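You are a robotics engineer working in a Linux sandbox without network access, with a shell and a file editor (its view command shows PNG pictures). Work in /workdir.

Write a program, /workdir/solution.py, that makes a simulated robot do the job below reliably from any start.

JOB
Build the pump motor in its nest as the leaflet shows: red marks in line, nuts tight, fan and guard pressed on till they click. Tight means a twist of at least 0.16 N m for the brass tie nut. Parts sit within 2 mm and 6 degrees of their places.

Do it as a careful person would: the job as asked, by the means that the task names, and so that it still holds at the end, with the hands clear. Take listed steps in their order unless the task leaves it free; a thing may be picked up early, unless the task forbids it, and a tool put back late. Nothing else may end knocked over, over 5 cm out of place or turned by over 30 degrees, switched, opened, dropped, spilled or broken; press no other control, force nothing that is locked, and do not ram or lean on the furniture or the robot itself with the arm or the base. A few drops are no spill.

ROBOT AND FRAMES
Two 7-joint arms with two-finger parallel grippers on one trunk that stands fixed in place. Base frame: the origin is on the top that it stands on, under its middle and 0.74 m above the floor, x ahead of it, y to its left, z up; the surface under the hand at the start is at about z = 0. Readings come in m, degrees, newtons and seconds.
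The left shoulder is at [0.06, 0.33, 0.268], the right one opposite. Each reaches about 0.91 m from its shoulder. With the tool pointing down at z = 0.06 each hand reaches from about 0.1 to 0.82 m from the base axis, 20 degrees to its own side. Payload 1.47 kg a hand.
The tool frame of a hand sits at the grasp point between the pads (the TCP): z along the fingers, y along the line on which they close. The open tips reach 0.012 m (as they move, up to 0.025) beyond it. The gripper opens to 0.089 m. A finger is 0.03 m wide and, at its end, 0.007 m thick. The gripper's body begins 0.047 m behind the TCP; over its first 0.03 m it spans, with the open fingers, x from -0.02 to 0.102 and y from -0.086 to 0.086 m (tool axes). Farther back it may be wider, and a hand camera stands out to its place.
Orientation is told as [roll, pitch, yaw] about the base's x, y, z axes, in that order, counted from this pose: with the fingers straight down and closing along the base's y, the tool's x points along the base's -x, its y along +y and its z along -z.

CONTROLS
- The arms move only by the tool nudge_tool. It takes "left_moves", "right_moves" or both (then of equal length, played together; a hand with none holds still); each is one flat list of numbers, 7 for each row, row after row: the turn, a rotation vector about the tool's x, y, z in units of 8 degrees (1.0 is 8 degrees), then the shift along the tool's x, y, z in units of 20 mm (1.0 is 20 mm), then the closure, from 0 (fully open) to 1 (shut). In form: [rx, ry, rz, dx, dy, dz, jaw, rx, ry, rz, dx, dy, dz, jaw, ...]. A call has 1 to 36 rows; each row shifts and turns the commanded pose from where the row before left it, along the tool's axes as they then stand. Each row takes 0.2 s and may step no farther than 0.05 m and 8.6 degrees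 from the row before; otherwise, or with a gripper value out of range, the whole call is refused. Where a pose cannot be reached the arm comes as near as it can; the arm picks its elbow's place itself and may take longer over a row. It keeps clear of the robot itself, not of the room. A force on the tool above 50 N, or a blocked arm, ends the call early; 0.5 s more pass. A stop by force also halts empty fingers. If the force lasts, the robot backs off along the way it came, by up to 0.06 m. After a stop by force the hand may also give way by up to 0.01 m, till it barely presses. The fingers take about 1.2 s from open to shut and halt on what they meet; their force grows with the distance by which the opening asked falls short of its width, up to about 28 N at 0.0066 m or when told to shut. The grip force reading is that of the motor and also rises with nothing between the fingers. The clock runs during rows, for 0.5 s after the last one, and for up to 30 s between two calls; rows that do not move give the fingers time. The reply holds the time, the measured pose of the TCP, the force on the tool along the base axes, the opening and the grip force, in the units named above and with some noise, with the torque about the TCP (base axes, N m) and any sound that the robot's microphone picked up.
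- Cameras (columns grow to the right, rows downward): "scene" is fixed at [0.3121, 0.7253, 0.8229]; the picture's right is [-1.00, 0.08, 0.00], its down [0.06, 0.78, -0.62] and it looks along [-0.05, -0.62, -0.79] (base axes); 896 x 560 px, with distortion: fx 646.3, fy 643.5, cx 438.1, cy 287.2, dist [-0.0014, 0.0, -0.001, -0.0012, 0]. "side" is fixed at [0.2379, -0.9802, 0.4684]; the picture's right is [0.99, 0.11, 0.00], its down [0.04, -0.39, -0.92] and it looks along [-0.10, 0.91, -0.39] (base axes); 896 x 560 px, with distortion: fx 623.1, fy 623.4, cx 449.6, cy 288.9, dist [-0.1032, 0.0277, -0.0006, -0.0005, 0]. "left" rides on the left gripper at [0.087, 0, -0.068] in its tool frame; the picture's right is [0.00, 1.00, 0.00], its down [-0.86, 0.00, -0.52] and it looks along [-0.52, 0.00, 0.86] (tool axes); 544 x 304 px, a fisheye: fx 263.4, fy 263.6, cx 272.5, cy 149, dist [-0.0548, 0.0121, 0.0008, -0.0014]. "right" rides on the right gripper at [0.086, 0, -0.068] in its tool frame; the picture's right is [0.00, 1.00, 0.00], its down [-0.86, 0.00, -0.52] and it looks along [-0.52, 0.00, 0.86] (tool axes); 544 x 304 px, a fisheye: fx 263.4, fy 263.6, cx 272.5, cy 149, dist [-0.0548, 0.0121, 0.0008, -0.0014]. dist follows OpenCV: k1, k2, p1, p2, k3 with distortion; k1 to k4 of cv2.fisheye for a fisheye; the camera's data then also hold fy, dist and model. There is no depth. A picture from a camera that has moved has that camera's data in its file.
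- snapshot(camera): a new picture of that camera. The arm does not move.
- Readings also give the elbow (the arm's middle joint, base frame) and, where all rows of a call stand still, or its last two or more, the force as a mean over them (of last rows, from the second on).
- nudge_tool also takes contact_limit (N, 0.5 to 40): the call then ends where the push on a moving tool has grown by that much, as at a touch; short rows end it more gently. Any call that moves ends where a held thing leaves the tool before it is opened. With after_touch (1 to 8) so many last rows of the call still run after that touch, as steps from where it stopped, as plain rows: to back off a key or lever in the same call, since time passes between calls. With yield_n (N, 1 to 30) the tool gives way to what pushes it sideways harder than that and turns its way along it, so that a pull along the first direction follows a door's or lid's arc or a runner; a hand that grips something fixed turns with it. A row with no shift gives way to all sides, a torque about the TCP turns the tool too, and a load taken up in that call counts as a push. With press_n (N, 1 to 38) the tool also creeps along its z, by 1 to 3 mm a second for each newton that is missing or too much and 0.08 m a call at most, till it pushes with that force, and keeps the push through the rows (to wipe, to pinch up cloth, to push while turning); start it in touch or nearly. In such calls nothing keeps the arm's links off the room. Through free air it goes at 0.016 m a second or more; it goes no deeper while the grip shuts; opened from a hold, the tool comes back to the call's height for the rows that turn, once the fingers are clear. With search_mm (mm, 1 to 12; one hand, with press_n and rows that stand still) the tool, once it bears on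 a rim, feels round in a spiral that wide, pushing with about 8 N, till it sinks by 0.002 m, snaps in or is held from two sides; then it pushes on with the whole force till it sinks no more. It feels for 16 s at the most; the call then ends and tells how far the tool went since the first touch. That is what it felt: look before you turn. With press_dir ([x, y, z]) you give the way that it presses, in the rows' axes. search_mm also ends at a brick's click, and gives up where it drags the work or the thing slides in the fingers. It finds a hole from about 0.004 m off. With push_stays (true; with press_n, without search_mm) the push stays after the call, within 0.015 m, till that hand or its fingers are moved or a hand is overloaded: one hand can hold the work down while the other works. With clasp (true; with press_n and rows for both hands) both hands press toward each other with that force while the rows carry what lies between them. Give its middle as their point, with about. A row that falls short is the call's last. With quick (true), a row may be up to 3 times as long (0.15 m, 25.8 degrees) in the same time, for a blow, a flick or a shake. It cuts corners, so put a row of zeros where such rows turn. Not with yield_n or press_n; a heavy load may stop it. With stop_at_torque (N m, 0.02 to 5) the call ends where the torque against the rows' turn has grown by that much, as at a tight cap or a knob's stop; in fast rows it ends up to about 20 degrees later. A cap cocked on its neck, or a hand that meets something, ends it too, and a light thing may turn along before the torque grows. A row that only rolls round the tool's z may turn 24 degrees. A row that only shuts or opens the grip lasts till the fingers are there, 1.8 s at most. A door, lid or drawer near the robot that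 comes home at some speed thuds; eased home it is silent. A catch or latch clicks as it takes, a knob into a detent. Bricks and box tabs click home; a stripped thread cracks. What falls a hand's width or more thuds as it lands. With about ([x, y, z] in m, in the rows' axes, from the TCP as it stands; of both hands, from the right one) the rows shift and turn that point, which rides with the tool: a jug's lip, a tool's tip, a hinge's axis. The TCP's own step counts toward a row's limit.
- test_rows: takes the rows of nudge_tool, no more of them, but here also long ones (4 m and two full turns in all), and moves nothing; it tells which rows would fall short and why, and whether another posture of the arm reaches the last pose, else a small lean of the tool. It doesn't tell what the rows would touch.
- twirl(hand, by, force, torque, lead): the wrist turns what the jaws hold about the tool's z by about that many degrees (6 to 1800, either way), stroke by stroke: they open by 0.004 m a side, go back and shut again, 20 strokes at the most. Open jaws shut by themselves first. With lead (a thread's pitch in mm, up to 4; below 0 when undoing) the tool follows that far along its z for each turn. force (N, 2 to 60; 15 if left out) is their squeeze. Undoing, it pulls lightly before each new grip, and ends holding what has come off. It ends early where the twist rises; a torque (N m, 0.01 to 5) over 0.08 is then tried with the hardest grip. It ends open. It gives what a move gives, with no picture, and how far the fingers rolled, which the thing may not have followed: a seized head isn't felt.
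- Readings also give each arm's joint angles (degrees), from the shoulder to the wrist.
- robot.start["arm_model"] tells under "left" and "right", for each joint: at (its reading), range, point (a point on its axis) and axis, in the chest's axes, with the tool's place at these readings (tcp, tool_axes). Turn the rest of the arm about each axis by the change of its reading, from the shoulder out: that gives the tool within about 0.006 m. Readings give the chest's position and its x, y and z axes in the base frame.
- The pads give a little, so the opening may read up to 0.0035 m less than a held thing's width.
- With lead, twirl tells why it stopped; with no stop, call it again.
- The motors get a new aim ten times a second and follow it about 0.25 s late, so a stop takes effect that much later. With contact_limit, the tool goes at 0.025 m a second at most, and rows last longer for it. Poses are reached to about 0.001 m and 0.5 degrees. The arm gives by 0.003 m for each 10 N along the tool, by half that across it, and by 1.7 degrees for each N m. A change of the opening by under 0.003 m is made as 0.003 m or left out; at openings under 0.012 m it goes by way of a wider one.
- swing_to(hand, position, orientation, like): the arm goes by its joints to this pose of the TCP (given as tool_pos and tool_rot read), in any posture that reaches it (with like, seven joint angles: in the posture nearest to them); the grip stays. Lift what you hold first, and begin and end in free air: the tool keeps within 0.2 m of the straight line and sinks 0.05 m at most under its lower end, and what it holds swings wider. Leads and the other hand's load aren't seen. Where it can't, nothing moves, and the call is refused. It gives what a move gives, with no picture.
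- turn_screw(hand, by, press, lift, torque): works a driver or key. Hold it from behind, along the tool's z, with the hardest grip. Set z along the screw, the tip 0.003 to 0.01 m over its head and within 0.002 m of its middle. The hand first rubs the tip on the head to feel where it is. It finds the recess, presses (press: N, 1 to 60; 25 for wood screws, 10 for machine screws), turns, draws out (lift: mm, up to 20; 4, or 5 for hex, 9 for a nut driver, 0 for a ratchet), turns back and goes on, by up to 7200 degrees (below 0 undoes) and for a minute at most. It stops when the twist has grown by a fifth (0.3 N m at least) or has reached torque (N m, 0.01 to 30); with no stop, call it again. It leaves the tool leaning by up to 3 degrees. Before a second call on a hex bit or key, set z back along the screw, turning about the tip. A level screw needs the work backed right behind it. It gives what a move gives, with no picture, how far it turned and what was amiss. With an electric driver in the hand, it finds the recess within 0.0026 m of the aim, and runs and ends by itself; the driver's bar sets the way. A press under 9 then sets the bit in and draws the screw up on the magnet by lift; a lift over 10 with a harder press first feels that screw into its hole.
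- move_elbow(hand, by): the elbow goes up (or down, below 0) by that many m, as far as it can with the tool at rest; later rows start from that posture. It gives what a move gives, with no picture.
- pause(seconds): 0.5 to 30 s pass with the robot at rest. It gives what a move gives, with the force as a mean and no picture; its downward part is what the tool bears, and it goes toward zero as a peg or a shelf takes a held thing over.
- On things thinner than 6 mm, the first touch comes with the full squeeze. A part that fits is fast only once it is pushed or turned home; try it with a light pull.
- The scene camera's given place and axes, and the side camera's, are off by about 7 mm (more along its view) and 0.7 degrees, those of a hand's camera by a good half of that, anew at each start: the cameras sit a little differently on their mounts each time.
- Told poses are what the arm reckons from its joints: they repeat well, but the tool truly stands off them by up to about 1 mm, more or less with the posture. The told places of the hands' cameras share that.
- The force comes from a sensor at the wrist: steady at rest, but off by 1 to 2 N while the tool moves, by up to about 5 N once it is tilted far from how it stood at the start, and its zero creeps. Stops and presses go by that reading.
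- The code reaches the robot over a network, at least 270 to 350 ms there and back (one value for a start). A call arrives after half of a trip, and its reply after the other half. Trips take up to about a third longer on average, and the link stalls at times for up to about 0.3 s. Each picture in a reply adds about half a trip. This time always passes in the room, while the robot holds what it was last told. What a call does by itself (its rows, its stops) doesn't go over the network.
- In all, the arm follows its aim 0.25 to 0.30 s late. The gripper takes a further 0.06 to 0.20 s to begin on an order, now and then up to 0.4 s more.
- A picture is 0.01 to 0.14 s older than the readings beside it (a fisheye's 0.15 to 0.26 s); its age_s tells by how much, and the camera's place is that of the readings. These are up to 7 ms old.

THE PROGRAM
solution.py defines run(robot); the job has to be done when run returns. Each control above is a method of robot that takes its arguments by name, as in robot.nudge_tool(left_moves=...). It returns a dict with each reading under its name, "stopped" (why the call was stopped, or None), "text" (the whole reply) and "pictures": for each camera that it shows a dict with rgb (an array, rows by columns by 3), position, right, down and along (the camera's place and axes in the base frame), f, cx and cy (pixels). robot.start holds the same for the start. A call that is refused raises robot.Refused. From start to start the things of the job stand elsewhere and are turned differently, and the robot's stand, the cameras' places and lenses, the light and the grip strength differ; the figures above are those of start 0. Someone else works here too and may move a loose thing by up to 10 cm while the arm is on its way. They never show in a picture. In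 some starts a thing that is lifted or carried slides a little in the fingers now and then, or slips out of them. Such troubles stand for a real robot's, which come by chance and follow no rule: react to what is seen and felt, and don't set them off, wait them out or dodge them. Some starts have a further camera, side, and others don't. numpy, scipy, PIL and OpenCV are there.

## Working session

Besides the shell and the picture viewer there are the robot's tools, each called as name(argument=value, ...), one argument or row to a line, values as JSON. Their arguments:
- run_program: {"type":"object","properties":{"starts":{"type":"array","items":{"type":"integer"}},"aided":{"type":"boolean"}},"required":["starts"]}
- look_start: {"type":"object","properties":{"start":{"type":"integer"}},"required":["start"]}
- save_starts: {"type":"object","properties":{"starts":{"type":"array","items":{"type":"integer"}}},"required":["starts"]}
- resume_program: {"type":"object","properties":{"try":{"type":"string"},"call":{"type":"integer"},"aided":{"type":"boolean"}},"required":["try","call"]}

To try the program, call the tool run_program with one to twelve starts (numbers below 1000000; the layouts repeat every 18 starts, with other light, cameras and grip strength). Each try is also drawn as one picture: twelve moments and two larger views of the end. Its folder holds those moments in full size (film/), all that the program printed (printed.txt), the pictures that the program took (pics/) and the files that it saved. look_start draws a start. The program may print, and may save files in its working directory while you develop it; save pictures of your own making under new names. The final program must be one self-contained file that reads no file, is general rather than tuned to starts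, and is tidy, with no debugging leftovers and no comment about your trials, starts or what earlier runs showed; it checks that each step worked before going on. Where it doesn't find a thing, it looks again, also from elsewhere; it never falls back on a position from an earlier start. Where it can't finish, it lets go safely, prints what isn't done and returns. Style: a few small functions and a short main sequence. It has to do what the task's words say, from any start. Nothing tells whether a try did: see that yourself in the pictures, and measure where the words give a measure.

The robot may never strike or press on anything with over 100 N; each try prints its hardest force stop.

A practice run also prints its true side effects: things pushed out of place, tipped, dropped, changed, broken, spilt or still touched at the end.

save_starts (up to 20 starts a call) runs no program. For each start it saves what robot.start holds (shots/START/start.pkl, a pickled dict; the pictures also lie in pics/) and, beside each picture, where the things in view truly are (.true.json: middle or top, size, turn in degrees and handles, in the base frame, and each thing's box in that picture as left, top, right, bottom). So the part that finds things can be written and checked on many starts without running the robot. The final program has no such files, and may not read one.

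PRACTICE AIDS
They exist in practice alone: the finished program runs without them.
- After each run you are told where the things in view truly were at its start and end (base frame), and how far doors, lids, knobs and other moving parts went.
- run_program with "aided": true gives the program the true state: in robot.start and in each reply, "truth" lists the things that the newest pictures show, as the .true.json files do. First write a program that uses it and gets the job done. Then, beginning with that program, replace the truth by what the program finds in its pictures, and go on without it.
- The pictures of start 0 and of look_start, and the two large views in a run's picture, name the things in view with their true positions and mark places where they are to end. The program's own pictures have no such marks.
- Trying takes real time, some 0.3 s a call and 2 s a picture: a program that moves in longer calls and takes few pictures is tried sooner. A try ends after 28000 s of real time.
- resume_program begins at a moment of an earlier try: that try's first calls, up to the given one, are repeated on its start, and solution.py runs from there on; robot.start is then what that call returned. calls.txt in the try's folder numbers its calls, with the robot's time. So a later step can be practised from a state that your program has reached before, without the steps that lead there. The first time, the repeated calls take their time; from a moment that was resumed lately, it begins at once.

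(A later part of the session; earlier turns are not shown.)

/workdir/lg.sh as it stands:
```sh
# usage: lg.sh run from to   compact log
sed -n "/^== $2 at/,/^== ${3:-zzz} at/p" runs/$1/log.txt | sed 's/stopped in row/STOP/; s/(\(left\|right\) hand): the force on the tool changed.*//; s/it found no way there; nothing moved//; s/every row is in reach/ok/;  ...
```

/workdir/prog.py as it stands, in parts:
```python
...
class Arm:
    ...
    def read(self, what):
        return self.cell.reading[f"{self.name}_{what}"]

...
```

```bash
cd /workdir; grep -h "fall short" runs/017_*/log.txt | sed 's/^[0-9]* //; s/[0-9.]\+/N/g; s/\(N, \)\+//' | sort | uniq -c | sort -rn | cut -c1-260 | head; grep -h "fall short" runs/01[45]_*/log.txt | cut -c1-400 | sed 's/^[0-9]* //; s/[0-9.]\+/N/g; s/\(N, \)\+//'| sort | uniq -c | sort -rn | head -8; grep -h "test_rows" runs/017_start60/calls.txt | head -3 | cut -c1-300; python - <<'E'
import re,glob
for f in sorted(glob.glob('/workdir/runs/01[67]_*/log.txt')):
    L=open(f).read().split('\n'); out=[]
    for i,l in enumerate(L):
        if l.startswith('CONFIRM') and ' black ' in l and 'contact=5' in L[i+1] and 'contact=5' in L[i+2]:
            z=re.search(r'p\[\S+ \S+ (\S+)\]',L[i+2])[1]; g=re.search(r' g([\d.]+)',L[i+3])[1]; r=re.search(r'r\[\S+ (\S+)',L[i+2])[1]
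            if abs(float(r))<2: out.append(f'{z}/{l.split()[5][:-1]}/{g}')
    print(f.split('/')[3],out)
E
```

```text
      8 test left hand would fall short: row N (row N: the arm would meet the other arm; short by N m and N degrees; another posture of the arm reaches the last pose)
      6 test left hand would fall short: row N (row N: the arm would meet the other arm; short by N m and N degrees; no clear posture reaches the last pose from here)
      5 test left hand would fall short: row N (row N: the arm would meet the other arm; short by N m and N degrees; no clear posture reaches the last pose from here; it does with the tool turned by [-N
      4 test right hand would fall short: row N (row N: the arm would meet the other arm; short by N m and N degrees; no clear posture reaches the last pose from here; it does with the tool turned by [N
      4 test right hand would fall short: row N (row N: the arm would meet the other arm; short by N m and N degrees; another posture of the arm reaches the last pose)
      3 test right hand would fall short: row N (row N: the arm would meet the robot's body; short by N m and N degrees; no clear posture reaches the last pose from here)
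      3 test left hand would fall short: row N (row N: the arm would meet the robot's body; short by N m and N degrees; no clear posture reaches the last pose from here)
      3 test left hand would fall short: row N (row N: the arm would meet the robot's body; short by N m and N degrees; another posture of the arm reaches the last pose)
      3 test left hand would fall short: row N (row N: the arm would meet the other arm; short by N m and N degrees; no clear posture reaches the last pose from here; it does with the tool turned by [-
      2 test right hand would fall short: row N (row N: the arm would meet the other arm; short by N m and N degrees; no clear posture reaches the last pose from here)
      2 TEST own -N rN N right hand would fall short: row N (row N: the arm would meet the robot's body; short by N m and N degrees; no clear posture reaches the last pose from here)
      1 TEST own-N right hand would fall short: row N (row N: the arm would meet the robot's body; short by N m and N degrees; no clear posture reaches the last pose from here)
      1 TEST own N rN N right hand would fall short: row N (row N: the arm would meet the robot's body; short by N m and N degrees; no clear posture reaches the last pose from here; it does with the tool turned by [-N, N, N] degrees about the base axes)
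      1 TEST own N rN N right hand would fall short: row N (row N: the arm would meet the robot's body; short by N m and N degrees; no clear posture reaches the last pose from here)
      1 TEST other pN tangential rN N left hand would fall short: row N (row N: the arm would meet the robot's body; short by N m and N degrees; no clear posture reaches the last pose from here)
      1 TEST other pN rN N left hand would fall short: row N (row N: the arm would meet the robot's body; short by N m and N degrees; no clear posture reaches the last pose from here; it does with the tool turned by [-N, N, N] degrees about the base axes)
      1 TEST other pN rN N left hand would fall short: row N (row N: the arm would meet the robot's body; short by N m and N degrees; no clear posture reaches the last pose from here)
      1 TEST other p-N rN N left hand would fall short: row N (row N: the arm would meet the robot's body; short by N m and N degrees; no clear posture reaches the last pose from here)
154 321.0 s test_rows
166 342.4 s test_rows
185 374.0 s test_rows
016_start0 ['29.3/-0.1/25.6']
016_start4 []
016_start7 ['29.3/0.2/25.2']
017_start55 ['29.4/-0.1/25.3', '29.6/0.4/25.3']
017_start56 []
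017_start57 []
017_start58 ['28.8/-0.1/25.2', '29.6/-0.0/25.2']
017_start59 []
017_start60 ['29.7/-0.1/26.0', '29.2/-0.1/25.6']
017_start62 ['29.5/0.0/0.0', '29.5/0.1/25.5']
017_start63 ['30.3/0.6/0.0', '30.0/0.5/26.0', '29.7/0.6/25.6']
017_start65 ['30.5/0.2/0.0', '30.2/0.2/25.2', '29.6/0.2/25.2']
017_start70 ['30.3/0.9/0.0', '30.5/0.5/0.0', '30.0/0.4/25.9', '29.3/0.2/25.2']
```

```bash
cd /workdir; for s in 63 65; do echo == $s; sh lg.sh 017_start$s s0 end | grep -B7 -A14 "slipped out" | grep -v "snap\|test ok" | cut -c1-190; done; sh lg.sh 017_start63 s2 s3 | grep -B16 "slid in" | grep -v "snap\|test ok" | cut -c1-190; sh lg.sh 017_start60 s2 s3 | grep -B6 -A8 "not where" | grep -v "snap\|test ok" | cut -c1-150; sh lg.sh 017_start63 s14 end | grep -B6 -A3 "otherwise" | grep -v "snap\|test ok" | cut -c1-150
```

```text
== 63
CONFIRM 1.20 rod [5.6 -139.1 3.3] y131 t10 ERR -0.6,-0.9,0.0 y-0.5
632 1429.2 nudge r contact=5 p[2.6 -135.6 39.6] r[0.0 -9.7 -49.4] F[0.3 -0.3 0.0] g54.3
633 1431.1 nudge r contact=5 p[2.5 -135.2 29.2] r[0.0 -9.7 -49.9] F[0.6 -0.5 -0.6] g54.3
634 1433.1 nudge r  p[2.5 -135.2 29.4] r[0.0 -9.6 -49.9] F[0.48 -0.38 -0.38] g38.7
635 1434.7 nudge r  p[2.8 -136.5 87.2] r[0.2 -9.2 -49.8] F[1.0 -0.6 -0.1] g16.4  STOP 4 (right hand): the held thing left the tool; the commanded pose is now the measured
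636 1436.8 nudge r  p[2.8 -136.6 87.1] r[0.2 -9.4 -49.8] F[0.69 -0.51 0.08] g0.0
637 1438.7 nudge r  p[2.8 -136.6 87.0] r[0.2 -9.4 -49.8] F[0.68 -0.5 0.08] g45.2
PRINT Trying again: the piston rod slipped out of the fingers.
638 1440.3 nudge r  p[2.4 -136.2 128.8] r[0.2 -9.3 -49.8] F[0.6 -0.3 -0.5] g45.2
639 1444.1 swing r  p[35.5 -188.3 455.3] r[-0.1 -0.2 73.7] F[0.4 -0.1 -0.4] g45.2 q[100 -54 0 118 0 116 -154]
640 1446.3 swing r  p[122.2 107.5 463.1] r[0.0 -0.1 5.0] F[0.6 -0.2 -0.2] g44.9 q[82 -1 0 79 0 102 -103]
641 1449.0 swing r  p[55.3 -109.5 113.4] r[-0.2 19.8 29.9] F[0.1 -0.3 -0.6] g45.2 q[79 -30 -1 164 16 61 -142]
642 1450.2 nudge r  p[55.3 -109.3 113.7] r[-0.3 19.8 29.9] F[0.1 -0.29 -0.69] g45.2
INSPECT rod [ 0.005 -0.139] 1.45 rod [3.6 -137.1 3.7] y131 t10 ERR 0.4,-0.8,0.4 y-0.2
LOCATED rod [3.6 -137.1 3.7] y131 t10 ERR 0.4,-0.8,0.4 y-0.2
644 1453.0 nudge r  p[55.3 -109.3 113.6] r[-0.3 19.8 29.9] F[0.12 -0.3 -0.71] g55.3
645 1455.7 swing r  p[134.5 -48.2 492.9] r[0.2 -0.1 -16.6] F[-0.1 0.9 -0.9] g55.3 q[75 -26 0 97 0 109 -88]
646 1457.4 swing r  p[92.5 -149.1 390.5] r[0.3 0.1 -31.8] F[0.5 -0.2 0.0] g54.9 q[78 -54 1 131 0 103 -69]
647 1459.0 swing r  p[8.9 -176.1 334.6] r[-0.1 -0.1 6.3] F[0.4 -0.1 -0.6] g54.9 q[107 -63 1 143 1 100 -79]
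648 1461.2 swing r  p[0.6 -133.3 128.7] r[0.0 -9.5 -49.1] F[0.6 -0.2 -0.3] g55.3 q[108 -42 2 167 -2 63 -20]
== 65
245 489.2 nudge r contact=5 p[45.5 149.0 38.9] r[0.1 0.1 29.9] F[0.4 0.0 0.3] g41.6
246 490.8 nudge r contact=5 p[46.9 148.3 30.2] r[0.1 0.1 29.9] F[-0.1 -0.3 0.2] g41.6
247 492.6 nudge r  p[47.0 148.4 30.5] r[0.2 0.1 30.3] F[-0.05 -0.21 0.56] g25.2
248 494.1 nudge r  p[45.9 149.6 62.6] r[0.1 0.1 30.3] F[0.1 -0.1 -0.2] g25.2
249 496.4 nudge r  p[45.4 148.9 162.3] r[0.2 0.1 30.2] F[0.0 0.0 0.0] g0.0  heard: thud | STOP 7 (right hand): the held thing left the tool; the commanded pose is now the
250 498.4 nudge r  p[45.4 149.0 162.3] r[0.1 0.1 30.3] F[-0.13 -0.19 0.05] g0.0
251 500.1 nudge r  p[45.4 149.0 162.3] r[0.1 0.1 30.3] F[-0.13 -0.19 0.03] g30.9
PRINT Trying again: the black-sealed bearing slipped out of the fingers.
252 504.0 swing r  p[96.0 -24.1 269.5] r[0.0 0.2 -121.4] F[-0.2 -0.3 0.1] g30.9 q[80 -34 2 140 1 73 23]
253 506.2 swing r  p[44.5 90.1 152.2] r[0.1 19.8 -90.1] F[0.0 0.0 0.1] g30.9 q[88 -14 5 152 1 22 2]
254 507.3 nudge r  p[44.8 90.2 152.5] r[0.0 19.8 -90.1] F[-0.03 0.1 0.15] g30.9
INSPECT black [0.045 0.149] 1.63 black [62.2 96.3 0.0] y0 t0 ERR 0.2,0.3,0.0
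LOCATED black [62.2 96.3 0.0] y0 t0 ERR 0.2,0.3,0.0
256 509.2 nudge r  p[44.8 90.2 152.5] r[0.0 19.8 -90.1] F[-0.04 0.1 0.14] g40.7
257 511.4 swing r  p[101.1 -24.8 268.9] r[-0.2 0.2 -122.3] F[0.0 -0.2 -0.5] g40.7 q[79 -34 2 141 2 73 23]
258 513.2 swing r  p[61.8 96.3 161.7] r[-0.1 -0.1 -75.1] F[-0.4 -0.5 -0.4] g40.7 q[87 -3 3 132 0 51 -15]
OVER black right rank 0 lean 0 heading 105 crowd 0.01
260 514.6 nudge r  p[61.7 96.5 162.3] r[-0.1 0.1 -75.2] F[-0.26 -0.36 -0.22] g40.7
CONFIRM 1.65 black [62.3 96.5 0.1] y0 t0 ERR 0.3,0.5,0.1
288 554.8 nudge l  p[369.5 494.2 41.9] r[0.1 -0.4 -150.0] F[0.18 -0.83 -0.2] g56.0
289 556.6 nudge l  p[369.6 494.6 101.1] r[0.1 -0.2 -150.0] F[0.3 -0.5 -4.2] g56.0
290 558.5 nudge l  p[368.8 493.9 174.3] r[0.1 -0.2 -150.0] F[0.0 -0.6 -4.3] g56.0
TAKEN left stato [369.3 494.1 132.1] y-0 t0 ERR 0.3,0.1,0.1
291 559.8 swing l  p[368.9 493.9 219.5] r[0.1 -0.3 -150.0] F[0.1 -0.4 -4.3] g56.0 q[-26 -23 -2 140 -1 62 3]
292 561.7 swing l  p[381.4 229.0 220.4] r[0.1 -0.1 -165.4] F[0.4 -0.4 -4.0] g56.0 q[17 -26 0 143 0 63 32]
293 563.8 swing l  p[208.5 40.7 220.6] r[-0.1 -0.5 179.7] F[0.2 -0.5 -4.0] g55.6 q[60 -28 2 144 2 64 61]
294 565.1 swing l  p[208.9 41.3 174.0] r[0.0 -0.4 179.7] F[-0.2 -0.4 -4.2] g55.6 q[60 -25 3 150 2 55 61]
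296 566.5 nudge l  p[208.8 41.3 174.0] r[-0.1 -0.4 179.8] F[-0.03 -0.47 -4.08] g55.6
298 569.9 nudge l contact=10 p[253.8 40.3 172.0] r[0.3 -0.3 179.8] F[-0.1 -0.5 -4.0] g55.6
299 571.8 nudge l contact=10 p[254.0 41.6 150.8] r[0.3 -0.3 179.7] F[0.2 -0.5 -4.1] g55.6
300 572.9 nudge l  p[254.1 41.5 150.8] r[-0.1 -0.5 179.7] F[0.08 -0.5 -4.0] g55.6
LOAD [-3.   0.4 -7.6] stato [251.4 42.0 101.0] y-30 t1 ERR -2.6,1.0,-2.0
PRINT Trying again: the stator slid in the fingers.
CONFIRM 1.05 stato [229.2 62.8 -0.2] y-0 t0 ERR 0.2,0.8,-0.2
220 432.9 nudge r contact=10 p[228.9 61.6 100.6] r[0.1 -0.1 -120.0] F[0.1 -0.3 0.6] g71.6
221 433.9 nudge r  p[229.1 61.7 101.1] r[0.0 0.0 -120.0] F[0.12 -0.32 0.61] g71.6
CONFIRM 0.53 stato [229.2 62.8 -0.1] y-0 t0 ERR -54.8,17.8,-0.1
PRINT Trying again: the stator is not where it was.
223 436.3 nudge r  p[229.4 62.4 176.3] r[0.0 0.1 -120.0] F[0.3 -0.1 0.6] g71.6
224 438.1 swing r  p[200.2 12.2 151.9] r[0.2 20.0 -119.8] F[0.6 -0.7 -0.1] g71.6 q[67 -25 2 162 -6 23 13]
225 439.1 nudge r  p[200.2 12.3 152.0] r[0.2 19.9 -119.8] F[0.57 -0.61 0.0] g71.6
227 442.1 swing r  p[193.7 64.3 167.6] r[-0.2 7.5 -119.9] F[0.7 0.1 0.2] g71.6 q[69 -10 3 141 -1 42 13]
228 443.2 nudge r  p[193.7 63.8 167.4] r[-0.2 7.6 -119.9] F[0.37 -0.11 0.43] g71.6
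230 446.1 swing r  p[343.5 -21.6 167.7] r[0.1 7.1 -120.2] F[0.3 -0.4 0.4] g71.6 q[46 -10 1 140 2 43 -15]
CONFIRM 0.84 guard [250.2 157.4 0.2] y51 t0 ERR -0.8,-0.6,0.2 y0.3
750 1644.5 nudge r contact=10 p[250.9 157.4 121.1] r[-0.1 0.0 -114.2] F[0.4 -0.3 -0.2] g39.6
751 1645.6 nudge r  p[251.0 157.3 121.3] r[-0.1 0.0 -114.2] F[0.37 -0.26 -0.29] g39.6
CONFIRM 0.74 guard [250.0 157.0 0.2] y142 t0 ERR -1.0,-1.0,0.2 y1.4
PRINT Trying again: the guard lies otherwise than it seemed.
753 1648.0 nudge r  p[250.1 157.1 175.6] r[-0.1 0.1 -114.2] F[0.8 -0.3 -0.8] g40.0
754 1649.2 nudge r  p[250.2 157.1 175.3] r[-0.1 0.0 -114.2] F[0.73 -0.31 -0.74] g40.0
755 1650.4 swing r  p[250.1 157.1 175.3] r[-0.1 0.0 -112.6] F[0.8 -0.5 -0.1] g40.0 q[65 13 3 110 -1 57 2]
```

```bash
cd /workdir && ls && wc -l src/* && cat src/p0* src/p1* src/p2*
```

```text
__pycache__
build.sh
dev.py
devfit.py
devlib.py
ds.py
ed.py
ev.sh
fake.py
lay.py
lg.sh
mkcal.py
nests.pkl
off.py
pics
prog.py
runs
shots
show.py
solution.py
src
src_old
src_old2
start0
t_avg.py
t_cal.py
t_dims.py
t_hint.py
t_lay.py
t_nest.py
t_rod.py
t_set.py
t_show.py
t_show2.py
t_sz.py
t_top.py
tfall.py
v
wrap.py
xl.py
  101 src/p0_head.py
  158 src/p1_view.py
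  120 src/p2_fit.py
  211 src/p3_parts.py
  123 src/p3z_rec.py
  216 src/p4_arm.py
  232 src/p5_cell.py
  188 src/p6_see.py
  171 src/p7_plan.py
  224 src/p8_do.py
 1744 total
"""Builds the pump motor in its nest, part by part, as the leaflet shows."""
import copy
import functools
import itertools
from dataclasses import dataclass, field

import cv2
import numpy as np
from numpy.linalg import inv, norm
from scipy import ndimage
from scipy.spatial.transform import Rotation

MM = 0.001
UP = np.array([0.0, 0.0, 1.0])


class Mishap(Exception):
    """Something went otherwise than planned; the step can be tried again."""


class Trouble(Exception):
    """The job can't go on."""


# ---------------------------------------------------------------- geometry

def turn(axis, degrees):
    """The rotation by so many degrees about a unit axis."""
    return cv2.Rodrigues(np.radians(degrees) * np.asarray(axis, float))[0]


def wrap(degrees, period=360.0):
    return (degrees + period / 2) % period - period / 2


def direction(degrees):
    return np.array([np.cos(np.radians(degrees)), np.sin(np.radians(degrees)), 0.0])


def bearing(vector):
    return float(np.degrees(np.arctan2(vector[1], vector[0])))


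def apart(a, b):
    """The distance of two points as seen from above."""
    return float(np.hypot(a[0] - b[0], a[1] - b[1]))


def frame(position=(0, 0, 0), axes=np.eye(3)):
    pose = np.eye(4)
    pose[:3, :3], pose[:3, 3] = axes, position
    return pose


def upright(position, yaw=0.0):
    return frame(position, turn(UP, yaw))


def shifted(pose, shift):
    return frame(pose[:3, 3] + shift, pose[:3, :3])


def backed(pose, distance):
    return pose @ frame([0, 0, -distance])


def carry(pose, points):
    """Points of a frame, told in the frame that its pose is given in. Many poses give many sets of points."""
    origin = pose[:3, 3] if pose.ndim == 2 else pose[:, None, :3, 3]
    return np.asarray(points, float) @ pose[..., :3, :3].swapaxes(-1, -2) + origin


def motions(values):
    """Many poses from shifts (mm) and rotation vectors (degrees)."""
    poses = np.tile(np.eye(4), (len(values), 1, 1))
    poses[:, :3, :3], poses[:, :3, 3] = Rotation.from_rotvec(values[:, 3:], degrees=True).as_matrix(), values[:, :3] * MM
    return poses


def lattice(x=(0,), y=(0,), z=(0,), roll=(0,), pitch=(0,), yaw=(0,)):
    """The poses for all combinations of these shifts (mm) and turns (degrees)."""
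    return motions(np.array(list(itertools.product(x, y, z, roll, pitch, yaw)), float))


def yaw_of(pose):
    return bearing(pose[:3, 0])


def tilt_of(pose):
    return float(np.degrees(np.arccos(np.clip(pose[2, 2], -1, 1))))


def lean_of(up):
    """The pitch of a hand from the way up as told in its own frame."""
    return float(np.degrees(np.arctan2(up[0], -up[2])))


def tool_pose(position, heading, pitch=0.0):
    """Fingers down, the camera toward the heading, the fingers pitched toward the camera."""
    return frame(position, turn(UP, heading) @ turn([0, 1, 0], -pitch) @ np.diag([1.0, -1.0, -1.0]))


# ---------------------------------------------------------------- pictures

METAL, BLACK, BRASS, COPPER, RED, BLUE, SHADOW, SHADE, BENCH = range(9)
PALETTE = np.array([(92, 89, 87), (34, 34, 34), (100, 86, 27), (95, 50, 25), (125, 42, 45),
                    (28, 79, 153), (14, 19, 14), (37, 53, 43), (50, 75, 60)], np.float32)


def tone(rgb):
    """Redness, blueness and brightness, counted from the bench's in steps that tell parts apart."""
    red, green, blue = np.moveaxis(np.log((rgb + 6) / (PALETTE[BENCH] + 6)), -1, 0)
    tones = np.stack([(red - green) / 0.4, (blue - green) / 0.45, green / 1.2], -1)
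    return np.clip(tones, [-1.5, -2, -1], [2.7, 2, 0.2]).astype(np.float32)


def cleared(tones):
    plate = np.clip(2 - norm((tones - [0.97, 0.45, -0.5]) / [0.4, 0.4, 0.3], axis=-1), 0, 1)
    nest = np.clip(2 - norm((tones - [2.1, -0.45, 0]) / [0.6, 0.35, 0.6], axis=-1), 0, 1)
    return (tones * (1 - 0.85 * np.maximum(plate, nest)[..., None])).astype(np.float32)


def told_place(picture):
    axes = np.array([picture["right"], picture["down"], picture["along"]], float).T
    return frame(picture["position"], Rotation.from_matrix(axes).as_matrix())


class View:
    """A picture with its lens and place, and the arm that took it."""

    def __init__(self, picture, arm=None):
        self.picture, self.arm = picture, arm
        self.rgb = np.asarray(picture["rgb"])
        self.pose = arm.pose @ arm.mount if arm else told_place(picture)
        self.usable = np.zeros(self.rgb.shape[:2], np.float32)
        self.usable[2:-2, 2:-2] = 1
        if arm:
            self.tool = arm.pose
            rows, columns = np.indices(self.usable.shape)
            self.usable[np.hypot(columns - picture["cx"], rows - picture["cy"]) > picture["f"]] = 0
            for corners in finger_boxes(arm.gap):
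                outline = cv2.convexHull(self.pixels(carry(self.tool, corners)).astype(np.int32))
                cv2.fillConvexPoly(self.usable, outline, 0)
                cv2.polylines(self.usable, [outline], True, 0, 5)

    @property
    def eye(self):
        return self.pose[:3, 3]

    def blurred(self, pixels):
        return cv2.GaussianBlur(self.rgb.astype(np.float32), (0, 0), pixels)

    def slopes(self):
        return [cv2.Scharr(self.blurred(0.6), -1, *order) / 32 for order in ((1, 0), (0, 1))]

    def tones(self):
        """The picture's tones, balanced by the bench in it."""
        rgb = self.blurred(0.5)
        greenish = (norm(tone(rgb)[..., :2], axis=-1) < 0.55) & (rgb[..., 1] > 35) & (self.usable > 0)
        return tone(rgb * (PALETTE[BENCH] * 1.12 / np.median(rgb[greenish], 0) if greenish.sum() > 500 else 1))

    def cleared(self):
        """The tones with the nest and the dark fixture plates taken for bench."""
        return cleared(self.tones)

    def hide(self, balls):
        """Leaves out what lies behind these balls."""
        distances = norm(balls[:, :3] - self.eye, axis=1)
        ahead = (balls[:, :3] - self.eye) @ self.pose[:3, 2] > 0.2 * distances
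        sizes = self.picture["f"] * np.arcsin(np.minimum(balls[:, 3] / distances, 0.9))
        for pixel, size in zip(self.pixels(balls[ahead, :3]), sizes[ahead]):
            cv2.circle(self.usable, np.round(pixel).astype(int), round(size), 0, -1)

    def bare(self, points):
        """Whether the bench's green shows at these points, and whether they are in the picture at all."""
        pixels = self.pixels(points)
        return norm(sample(self.tones, pixels)[..., :2], axis=-1) < 0.5, sample(self.usable, pixels) > 0.99

    def pixels(self, points, pose=None):
        pose = self.pose if pose is None else pose
        x, y, z = np.moveaxis((points - pose[:3, 3]) @ pose[:3, :3], -1, 0)
        lens, k = self.picture, self.picture["dist"]
        off = np.hypot(x, y) + 1e-12
        angle = np.arctan2(off, z)
        if lens["model"] == "fisheye":
            t = np.minimum(angle, 1.5)
            scale = t * np.polyval([*k[3::-1], 1], t * t) / off
            x, y = x * scale, y * scale
        else:
            scale = np.tan(np.minimum(angle, 0.85)) / off
            x, y = x * scale, y * scale
            r2 = x * x + y * y
            gain = 1 + r2 * (k[0] + r2 * (k[1] + r2 * k[4]))
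            x, y = (x * gain + 2 * k[2] * x * y + k[3] * (r2 + 2 * x * x),
                    y * gain + 2 * k[3] * x * y + k[2] * (r2 + 2 * y * y))
        return np.stack([lens["f"] * x + lens["cx"], lens["fy"] * y + lens["cy"]], -1)


def sample(image, pixels, how=cv2.INTER_LINEAR):
    """The image's values at pixel places of any shape; zero outside it."""
    flat = pixels.reshape(-1, 2).astype(np.float32)
    padded = np.concatenate([flat, np.zeros((-len(flat) % 256, 2), np.float32)]).reshape(-1, 256, 2)
    values = cv2.remap(image, padded, None, how).reshape(-1, *image.shape[2:])
    return values[:len(flat)].reshape(*pixels.shape[:-1], *image.shape[2:])


def grid(middle, half, step):
    """Points of a level square, indexed by x and then y."""
    steps = np.arange(-round(half / step), round(half / step) + 1) * step
    x, y = np.meshgrid(steps, steps, indexing="ij")
    return np.asarray(middle) + np.stack([x, y, 0 * x], -1)


def redness(rgb):
    """Above zero on the orange nest, below it on the green bench."""
    return (rgb[..., 0] - rgb[..., 1]) / (rgb[..., 0] + rgb[..., 1] + 20)


def spot_nest(views):
    """The nest's rough pose, with x toward the wall, or None."""
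    step = 5 * MM
    points = grid([0.3, 0, 8 * MM], 0.55, step)
    layers = []
    for view in views:
        pixels = view.pixels(points)
        layers.append(np.clip(sample(redness(view.blurred(0.5)) * view.usable, pixels) / 0.1, -1, 1))
    best = (0.0, None)
    for yaw in range(-88, 90, 4):
        x, y, _ = np.moveaxis(np.abs(grid([0, 0, 0], 0.11, step) @ turn(UP, yaw)), -1, 0)
        beyond = np.maximum(x - 65 * MM, y - 52 * MM)
        inside, around = (beyond < 0) & (np.hypot(x, y) > 40 * MM), (beyond > 0) & (beyond < 18 * MM)
        kernel = (inside / inside.sum() - around / around.sum()).astype(np.float32) / 2
        score = sum(np.maximum(cv2.filter2D(layer, -1, kernel), 0) ** 3 for layer in layers)
        peak = np.unravel_index(score.argmax(), score.shape)
        if score[peak] > best[0]:
            best = (score[peak], upright(points[peak] * [1, 1, 0], yaw))
    return best


def fit_leaflet(views, nest):
    """The pose behind the nest at which the foot of the leaflet's face stands out best from the bench, and its score."""
    deep, wide, high = LEAFLET
    aside, up = (each.ravel() for each in np.meshgrid(np.linspace(-0.245, 0.245, 22), (-0.09, -0.03, 0.03, 0.1, 0.2)))
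    points = np.column_stack([(up - 1) * deep / 2 + np.minimum(up, 0) * deep, aside, np.maximum(up, 0) * high])
    inside, dice = (up > 0) & (np.abs(aside) < wide / 2), np.random.default_rng(0)
    middle, spreads = np.array([320, 0, 0, 0, 0, 0.0]), np.array([25, 55, 0, 0, 0, 10.0])
    for _ in range(8):
        values = dice.normal(middle, spreads, (400, 6))
        poses, scores = nest @ motions(values), 0
        for view in views:
            bare, seen = view.bare(carry(poses, points))
            shares = [np.sum((seen * (bare - 0.5))[:, zone], 1) / zone.sum() for zone in (inside, ~inside)]
            scores = scores + np.maximum(shares[1] - shares[0], 0) ** 2
        best = values[np.argsort(-scores)[:30]]
        middle, spreads = best.mean(0), 0.3 * spreads + 0.8 * best.std(0)
    return scores.max(), poses[scores.argmax()]

# ---------------------------------------------------------------- fitting outlines to pictures

# An outline is rows of: x, y, z of a point on a level edge, and x, y of the way across that edge.

def rim(radius, z, middle=(0, 0), span=(0, 360)):
    """A round edge; sizes in mm."""
    count = int(np.ceil((span[1] - span[0]) / 360 * np.clip(3 * radius, 12, 60)))
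    out = np.array([direction(span[0] + (span[1] - span[0]) * (i + 0.5) / count)[:2] for i in range(count)])
    return np.column_stack([(middle + radius * out) * MM, np.full(count, z * MM), out])


def edge(start, end, z):
    """A straight edge; sizes in mm."""
    run = np.subtract(end, start)
    count = int(np.ceil(np.hypot(*run) / 2.5))
    points = start + run * (np.arange(count)[:, None] + 0.5) / count
    return np.column_stack([points * MM, np.full(count, z * MM), np.tile([run[1], -run[0]] / np.hypot(*run), (count, 1))])


def mirrored(*outlines, signs=((1, 1), (1, -1))):
    outline = np.concatenate(outlines)
    return np.concatenate([outline * [x, y, 1, x, y] for x, y in signs])


ALL_ROUND = ((1, 1), (1, -1), (-1, 1), (-1, -1))


def edge_strength(view, pixels, normals):
    """How sharply the colour changes along the normals."""
    across = sum(sample(slope, pixels) * normals[..., i:i + 1] for i, slope in enumerate(view.slopes))
    return np.sqrt(np.mean(across ** 2, -1)) * (sample(view.usable, pixels) > 0.99)


def project_outline(view, camera, poses, outline):
    """The pixels of an outline's points, and the picture's directions across it, at one pose or many."""
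    ahead = outline[:, :3] + 0.2 * MM * np.cross(UP, np.c_[outline[:, 3:], 0 * outline[:, 0]])
    pixels = view.pixels(carry(poses, outline[:, :3]), camera)
    along = view.pixels(carry(poses, ahead), camera) - pixels
    return pixels, along[..., ::-1] * [1, -1] / (norm(along, axis=-1, keepdims=True) + 1e-9)


def nearest_edges(view, pixels, normals, reach):
    """How far along its normal each pixel is from a strong edge, and how much that edge counts."""
    steps = np.arange(-np.ceil(2 * reach) - 1, np.ceil(2 * reach) + 2) / 2
    strength = edge_strength(view, pixels[:, None] + steps[:, None] * normals[:, None], normals[:, None])
    before, here, after = strength[:, :-2], strength[:, 1:-1], strength[:, 2:]
    peaks = (here >= before) & (here > after) & (before > 0) & (after > 0)
    worth = peaks * here ** 2 / (here ** 2 + 16) * np.exp(-(steps[1:-1] / reach) ** 2)
    best = np.arange(len(pixels)), worth.argmax(1)
    between = (after - before)[best] / (2 * np.maximum((2 * here - before - after)[best], 1e-6))
    return steps[1:-1][best[1]] + np.clip(between, -1, 1) / 2, worth[best]


def fit_outline(views, outline, placing, spreads, reaches):
    """The values that lay an outline best on the edges in the views, and the share of it that lies on one.

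    placing(values, view) gives the camera's and the part's pose; spreads tell how far from zero the values may be."""
    spreads = np.array(spreads, float)
    values = np.zeros(len(spreads))
    for reach in reaches:
        normal, pull, support, seen = np.diag(0.25 / spreads ** 2), -0.25 * values / spreads ** 2, 0, 0
        for view in views:
            pixels, normals = project_outline(view, *placing(values, view), outline)
            misses, weights = nearest_edges(view, pixels, normals, reach)
            slopes = []
            for nudge in np.diag(spreads * 0.01):
                camera, pose = placing(values + nudge, view)
                slopes.append(np.sum((view.pixels(carry(pose, outline[:, :3]), camera) - pixels) * normals, 1))
            slopes = np.array(slopes) / (spreads[:, None] * 0.01)
            support += np.sum(weights * (np.abs(misses) < 0.8))
            seen += np.sum(sample(view.usable, pixels))
            weights /= 1 + (2.5 * misses / reach) ** 2
            normal, pull = normal + slopes * weights @ slopes.T, pull + slopes @ (weights * misses)
        values = values + np.linalg.solve(normal, pull)
    return values, support / max(seen, len(outline) / 2)


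def small_motion(values):
    """A pose from a shift (m) and a rotation vector (degrees)."""
    return frame(values[:3], turn(values[3:6], 1))


def scan_outline(views, outline, poses):
    """Of many like poses, the one at which most of an outline lies on edges."""
    scores = np.zeros(len(poses))
    for view, some in itertools.product(views, np.array_split(np.arange(len(poses)), 1 + len(poses) // 200)):
        strength = edge_strength(view, *project_outline(view, view.pose, poses[some], outline))
        scores[some] += np.mean(strength / (strength + 5), 1)
    return poses[scores.argmax()]


def fit_pose(views, outline, pose, spreads, reaches=(3, 2, 1.5, 1, 1)):
    """The worth and the pose of the best fit near a given pose. Spreads are in mm and degrees."""
    values, worth = fit_outline(views, outline, lambda values, view: (view.pose, pose @ small_motion(values)),
                                np.multiply(spreads, [MM] * 3 + [1] * 3), reaches)
    return worth, pose @ small_motion(values)


PLATE = mirrored(edge((67.35, 0), (67.35, 50), 10), edge((63, 54.55), (0, 54.55), 10), signs=ALL_ROUND)
NEST = np.concatenate([PLATE, mirrored(
    rim(40, 18, span=(27, 90)), rim(33.3, 18, span=(27, 90)), rim(31.5, 10, span=(27, 90)),
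    rim(4.5, 11, middle=(58, 45)), signs=ALL_ROUND)])


def calibrate(views, nest):
    """From views of the nest: a hand camera's true place on the hand, the nest's pose, and the fit's worth."""
    mount = views[0].arm.mount
    nearby = nest @ lattice(x=range(-22, 23, 2), y=range(-22, 23, 2), yaw=range(-10, 11, 2))
    found = [scan_outline([view], NEST, nearby) for view in views]
    nest = upright(np.median([pose[:3, 3] for pose in found], 0), np.median([yaw_of(pose) for pose in found]))

    def placing(values, view):
        return view.tool @ mount @ small_motion(values), nest @ upright([*values[6:8], 0], values[8])

    for outline, reaches in ((PLATE, (14, 10, 8, 6, 4, 3)), (NEST, (3, 2, 1.5, 1, 1, 1))):
        values, worth = fit_outline(views, outline, placing, [5 * MM] * 3 + [0.6] * 3 + [5 * MM] * 2 + [2], reaches)
        mount, nest = mount @ small_motion(values), placing(values, views[0])[1]
    return mount, nest, worth
```

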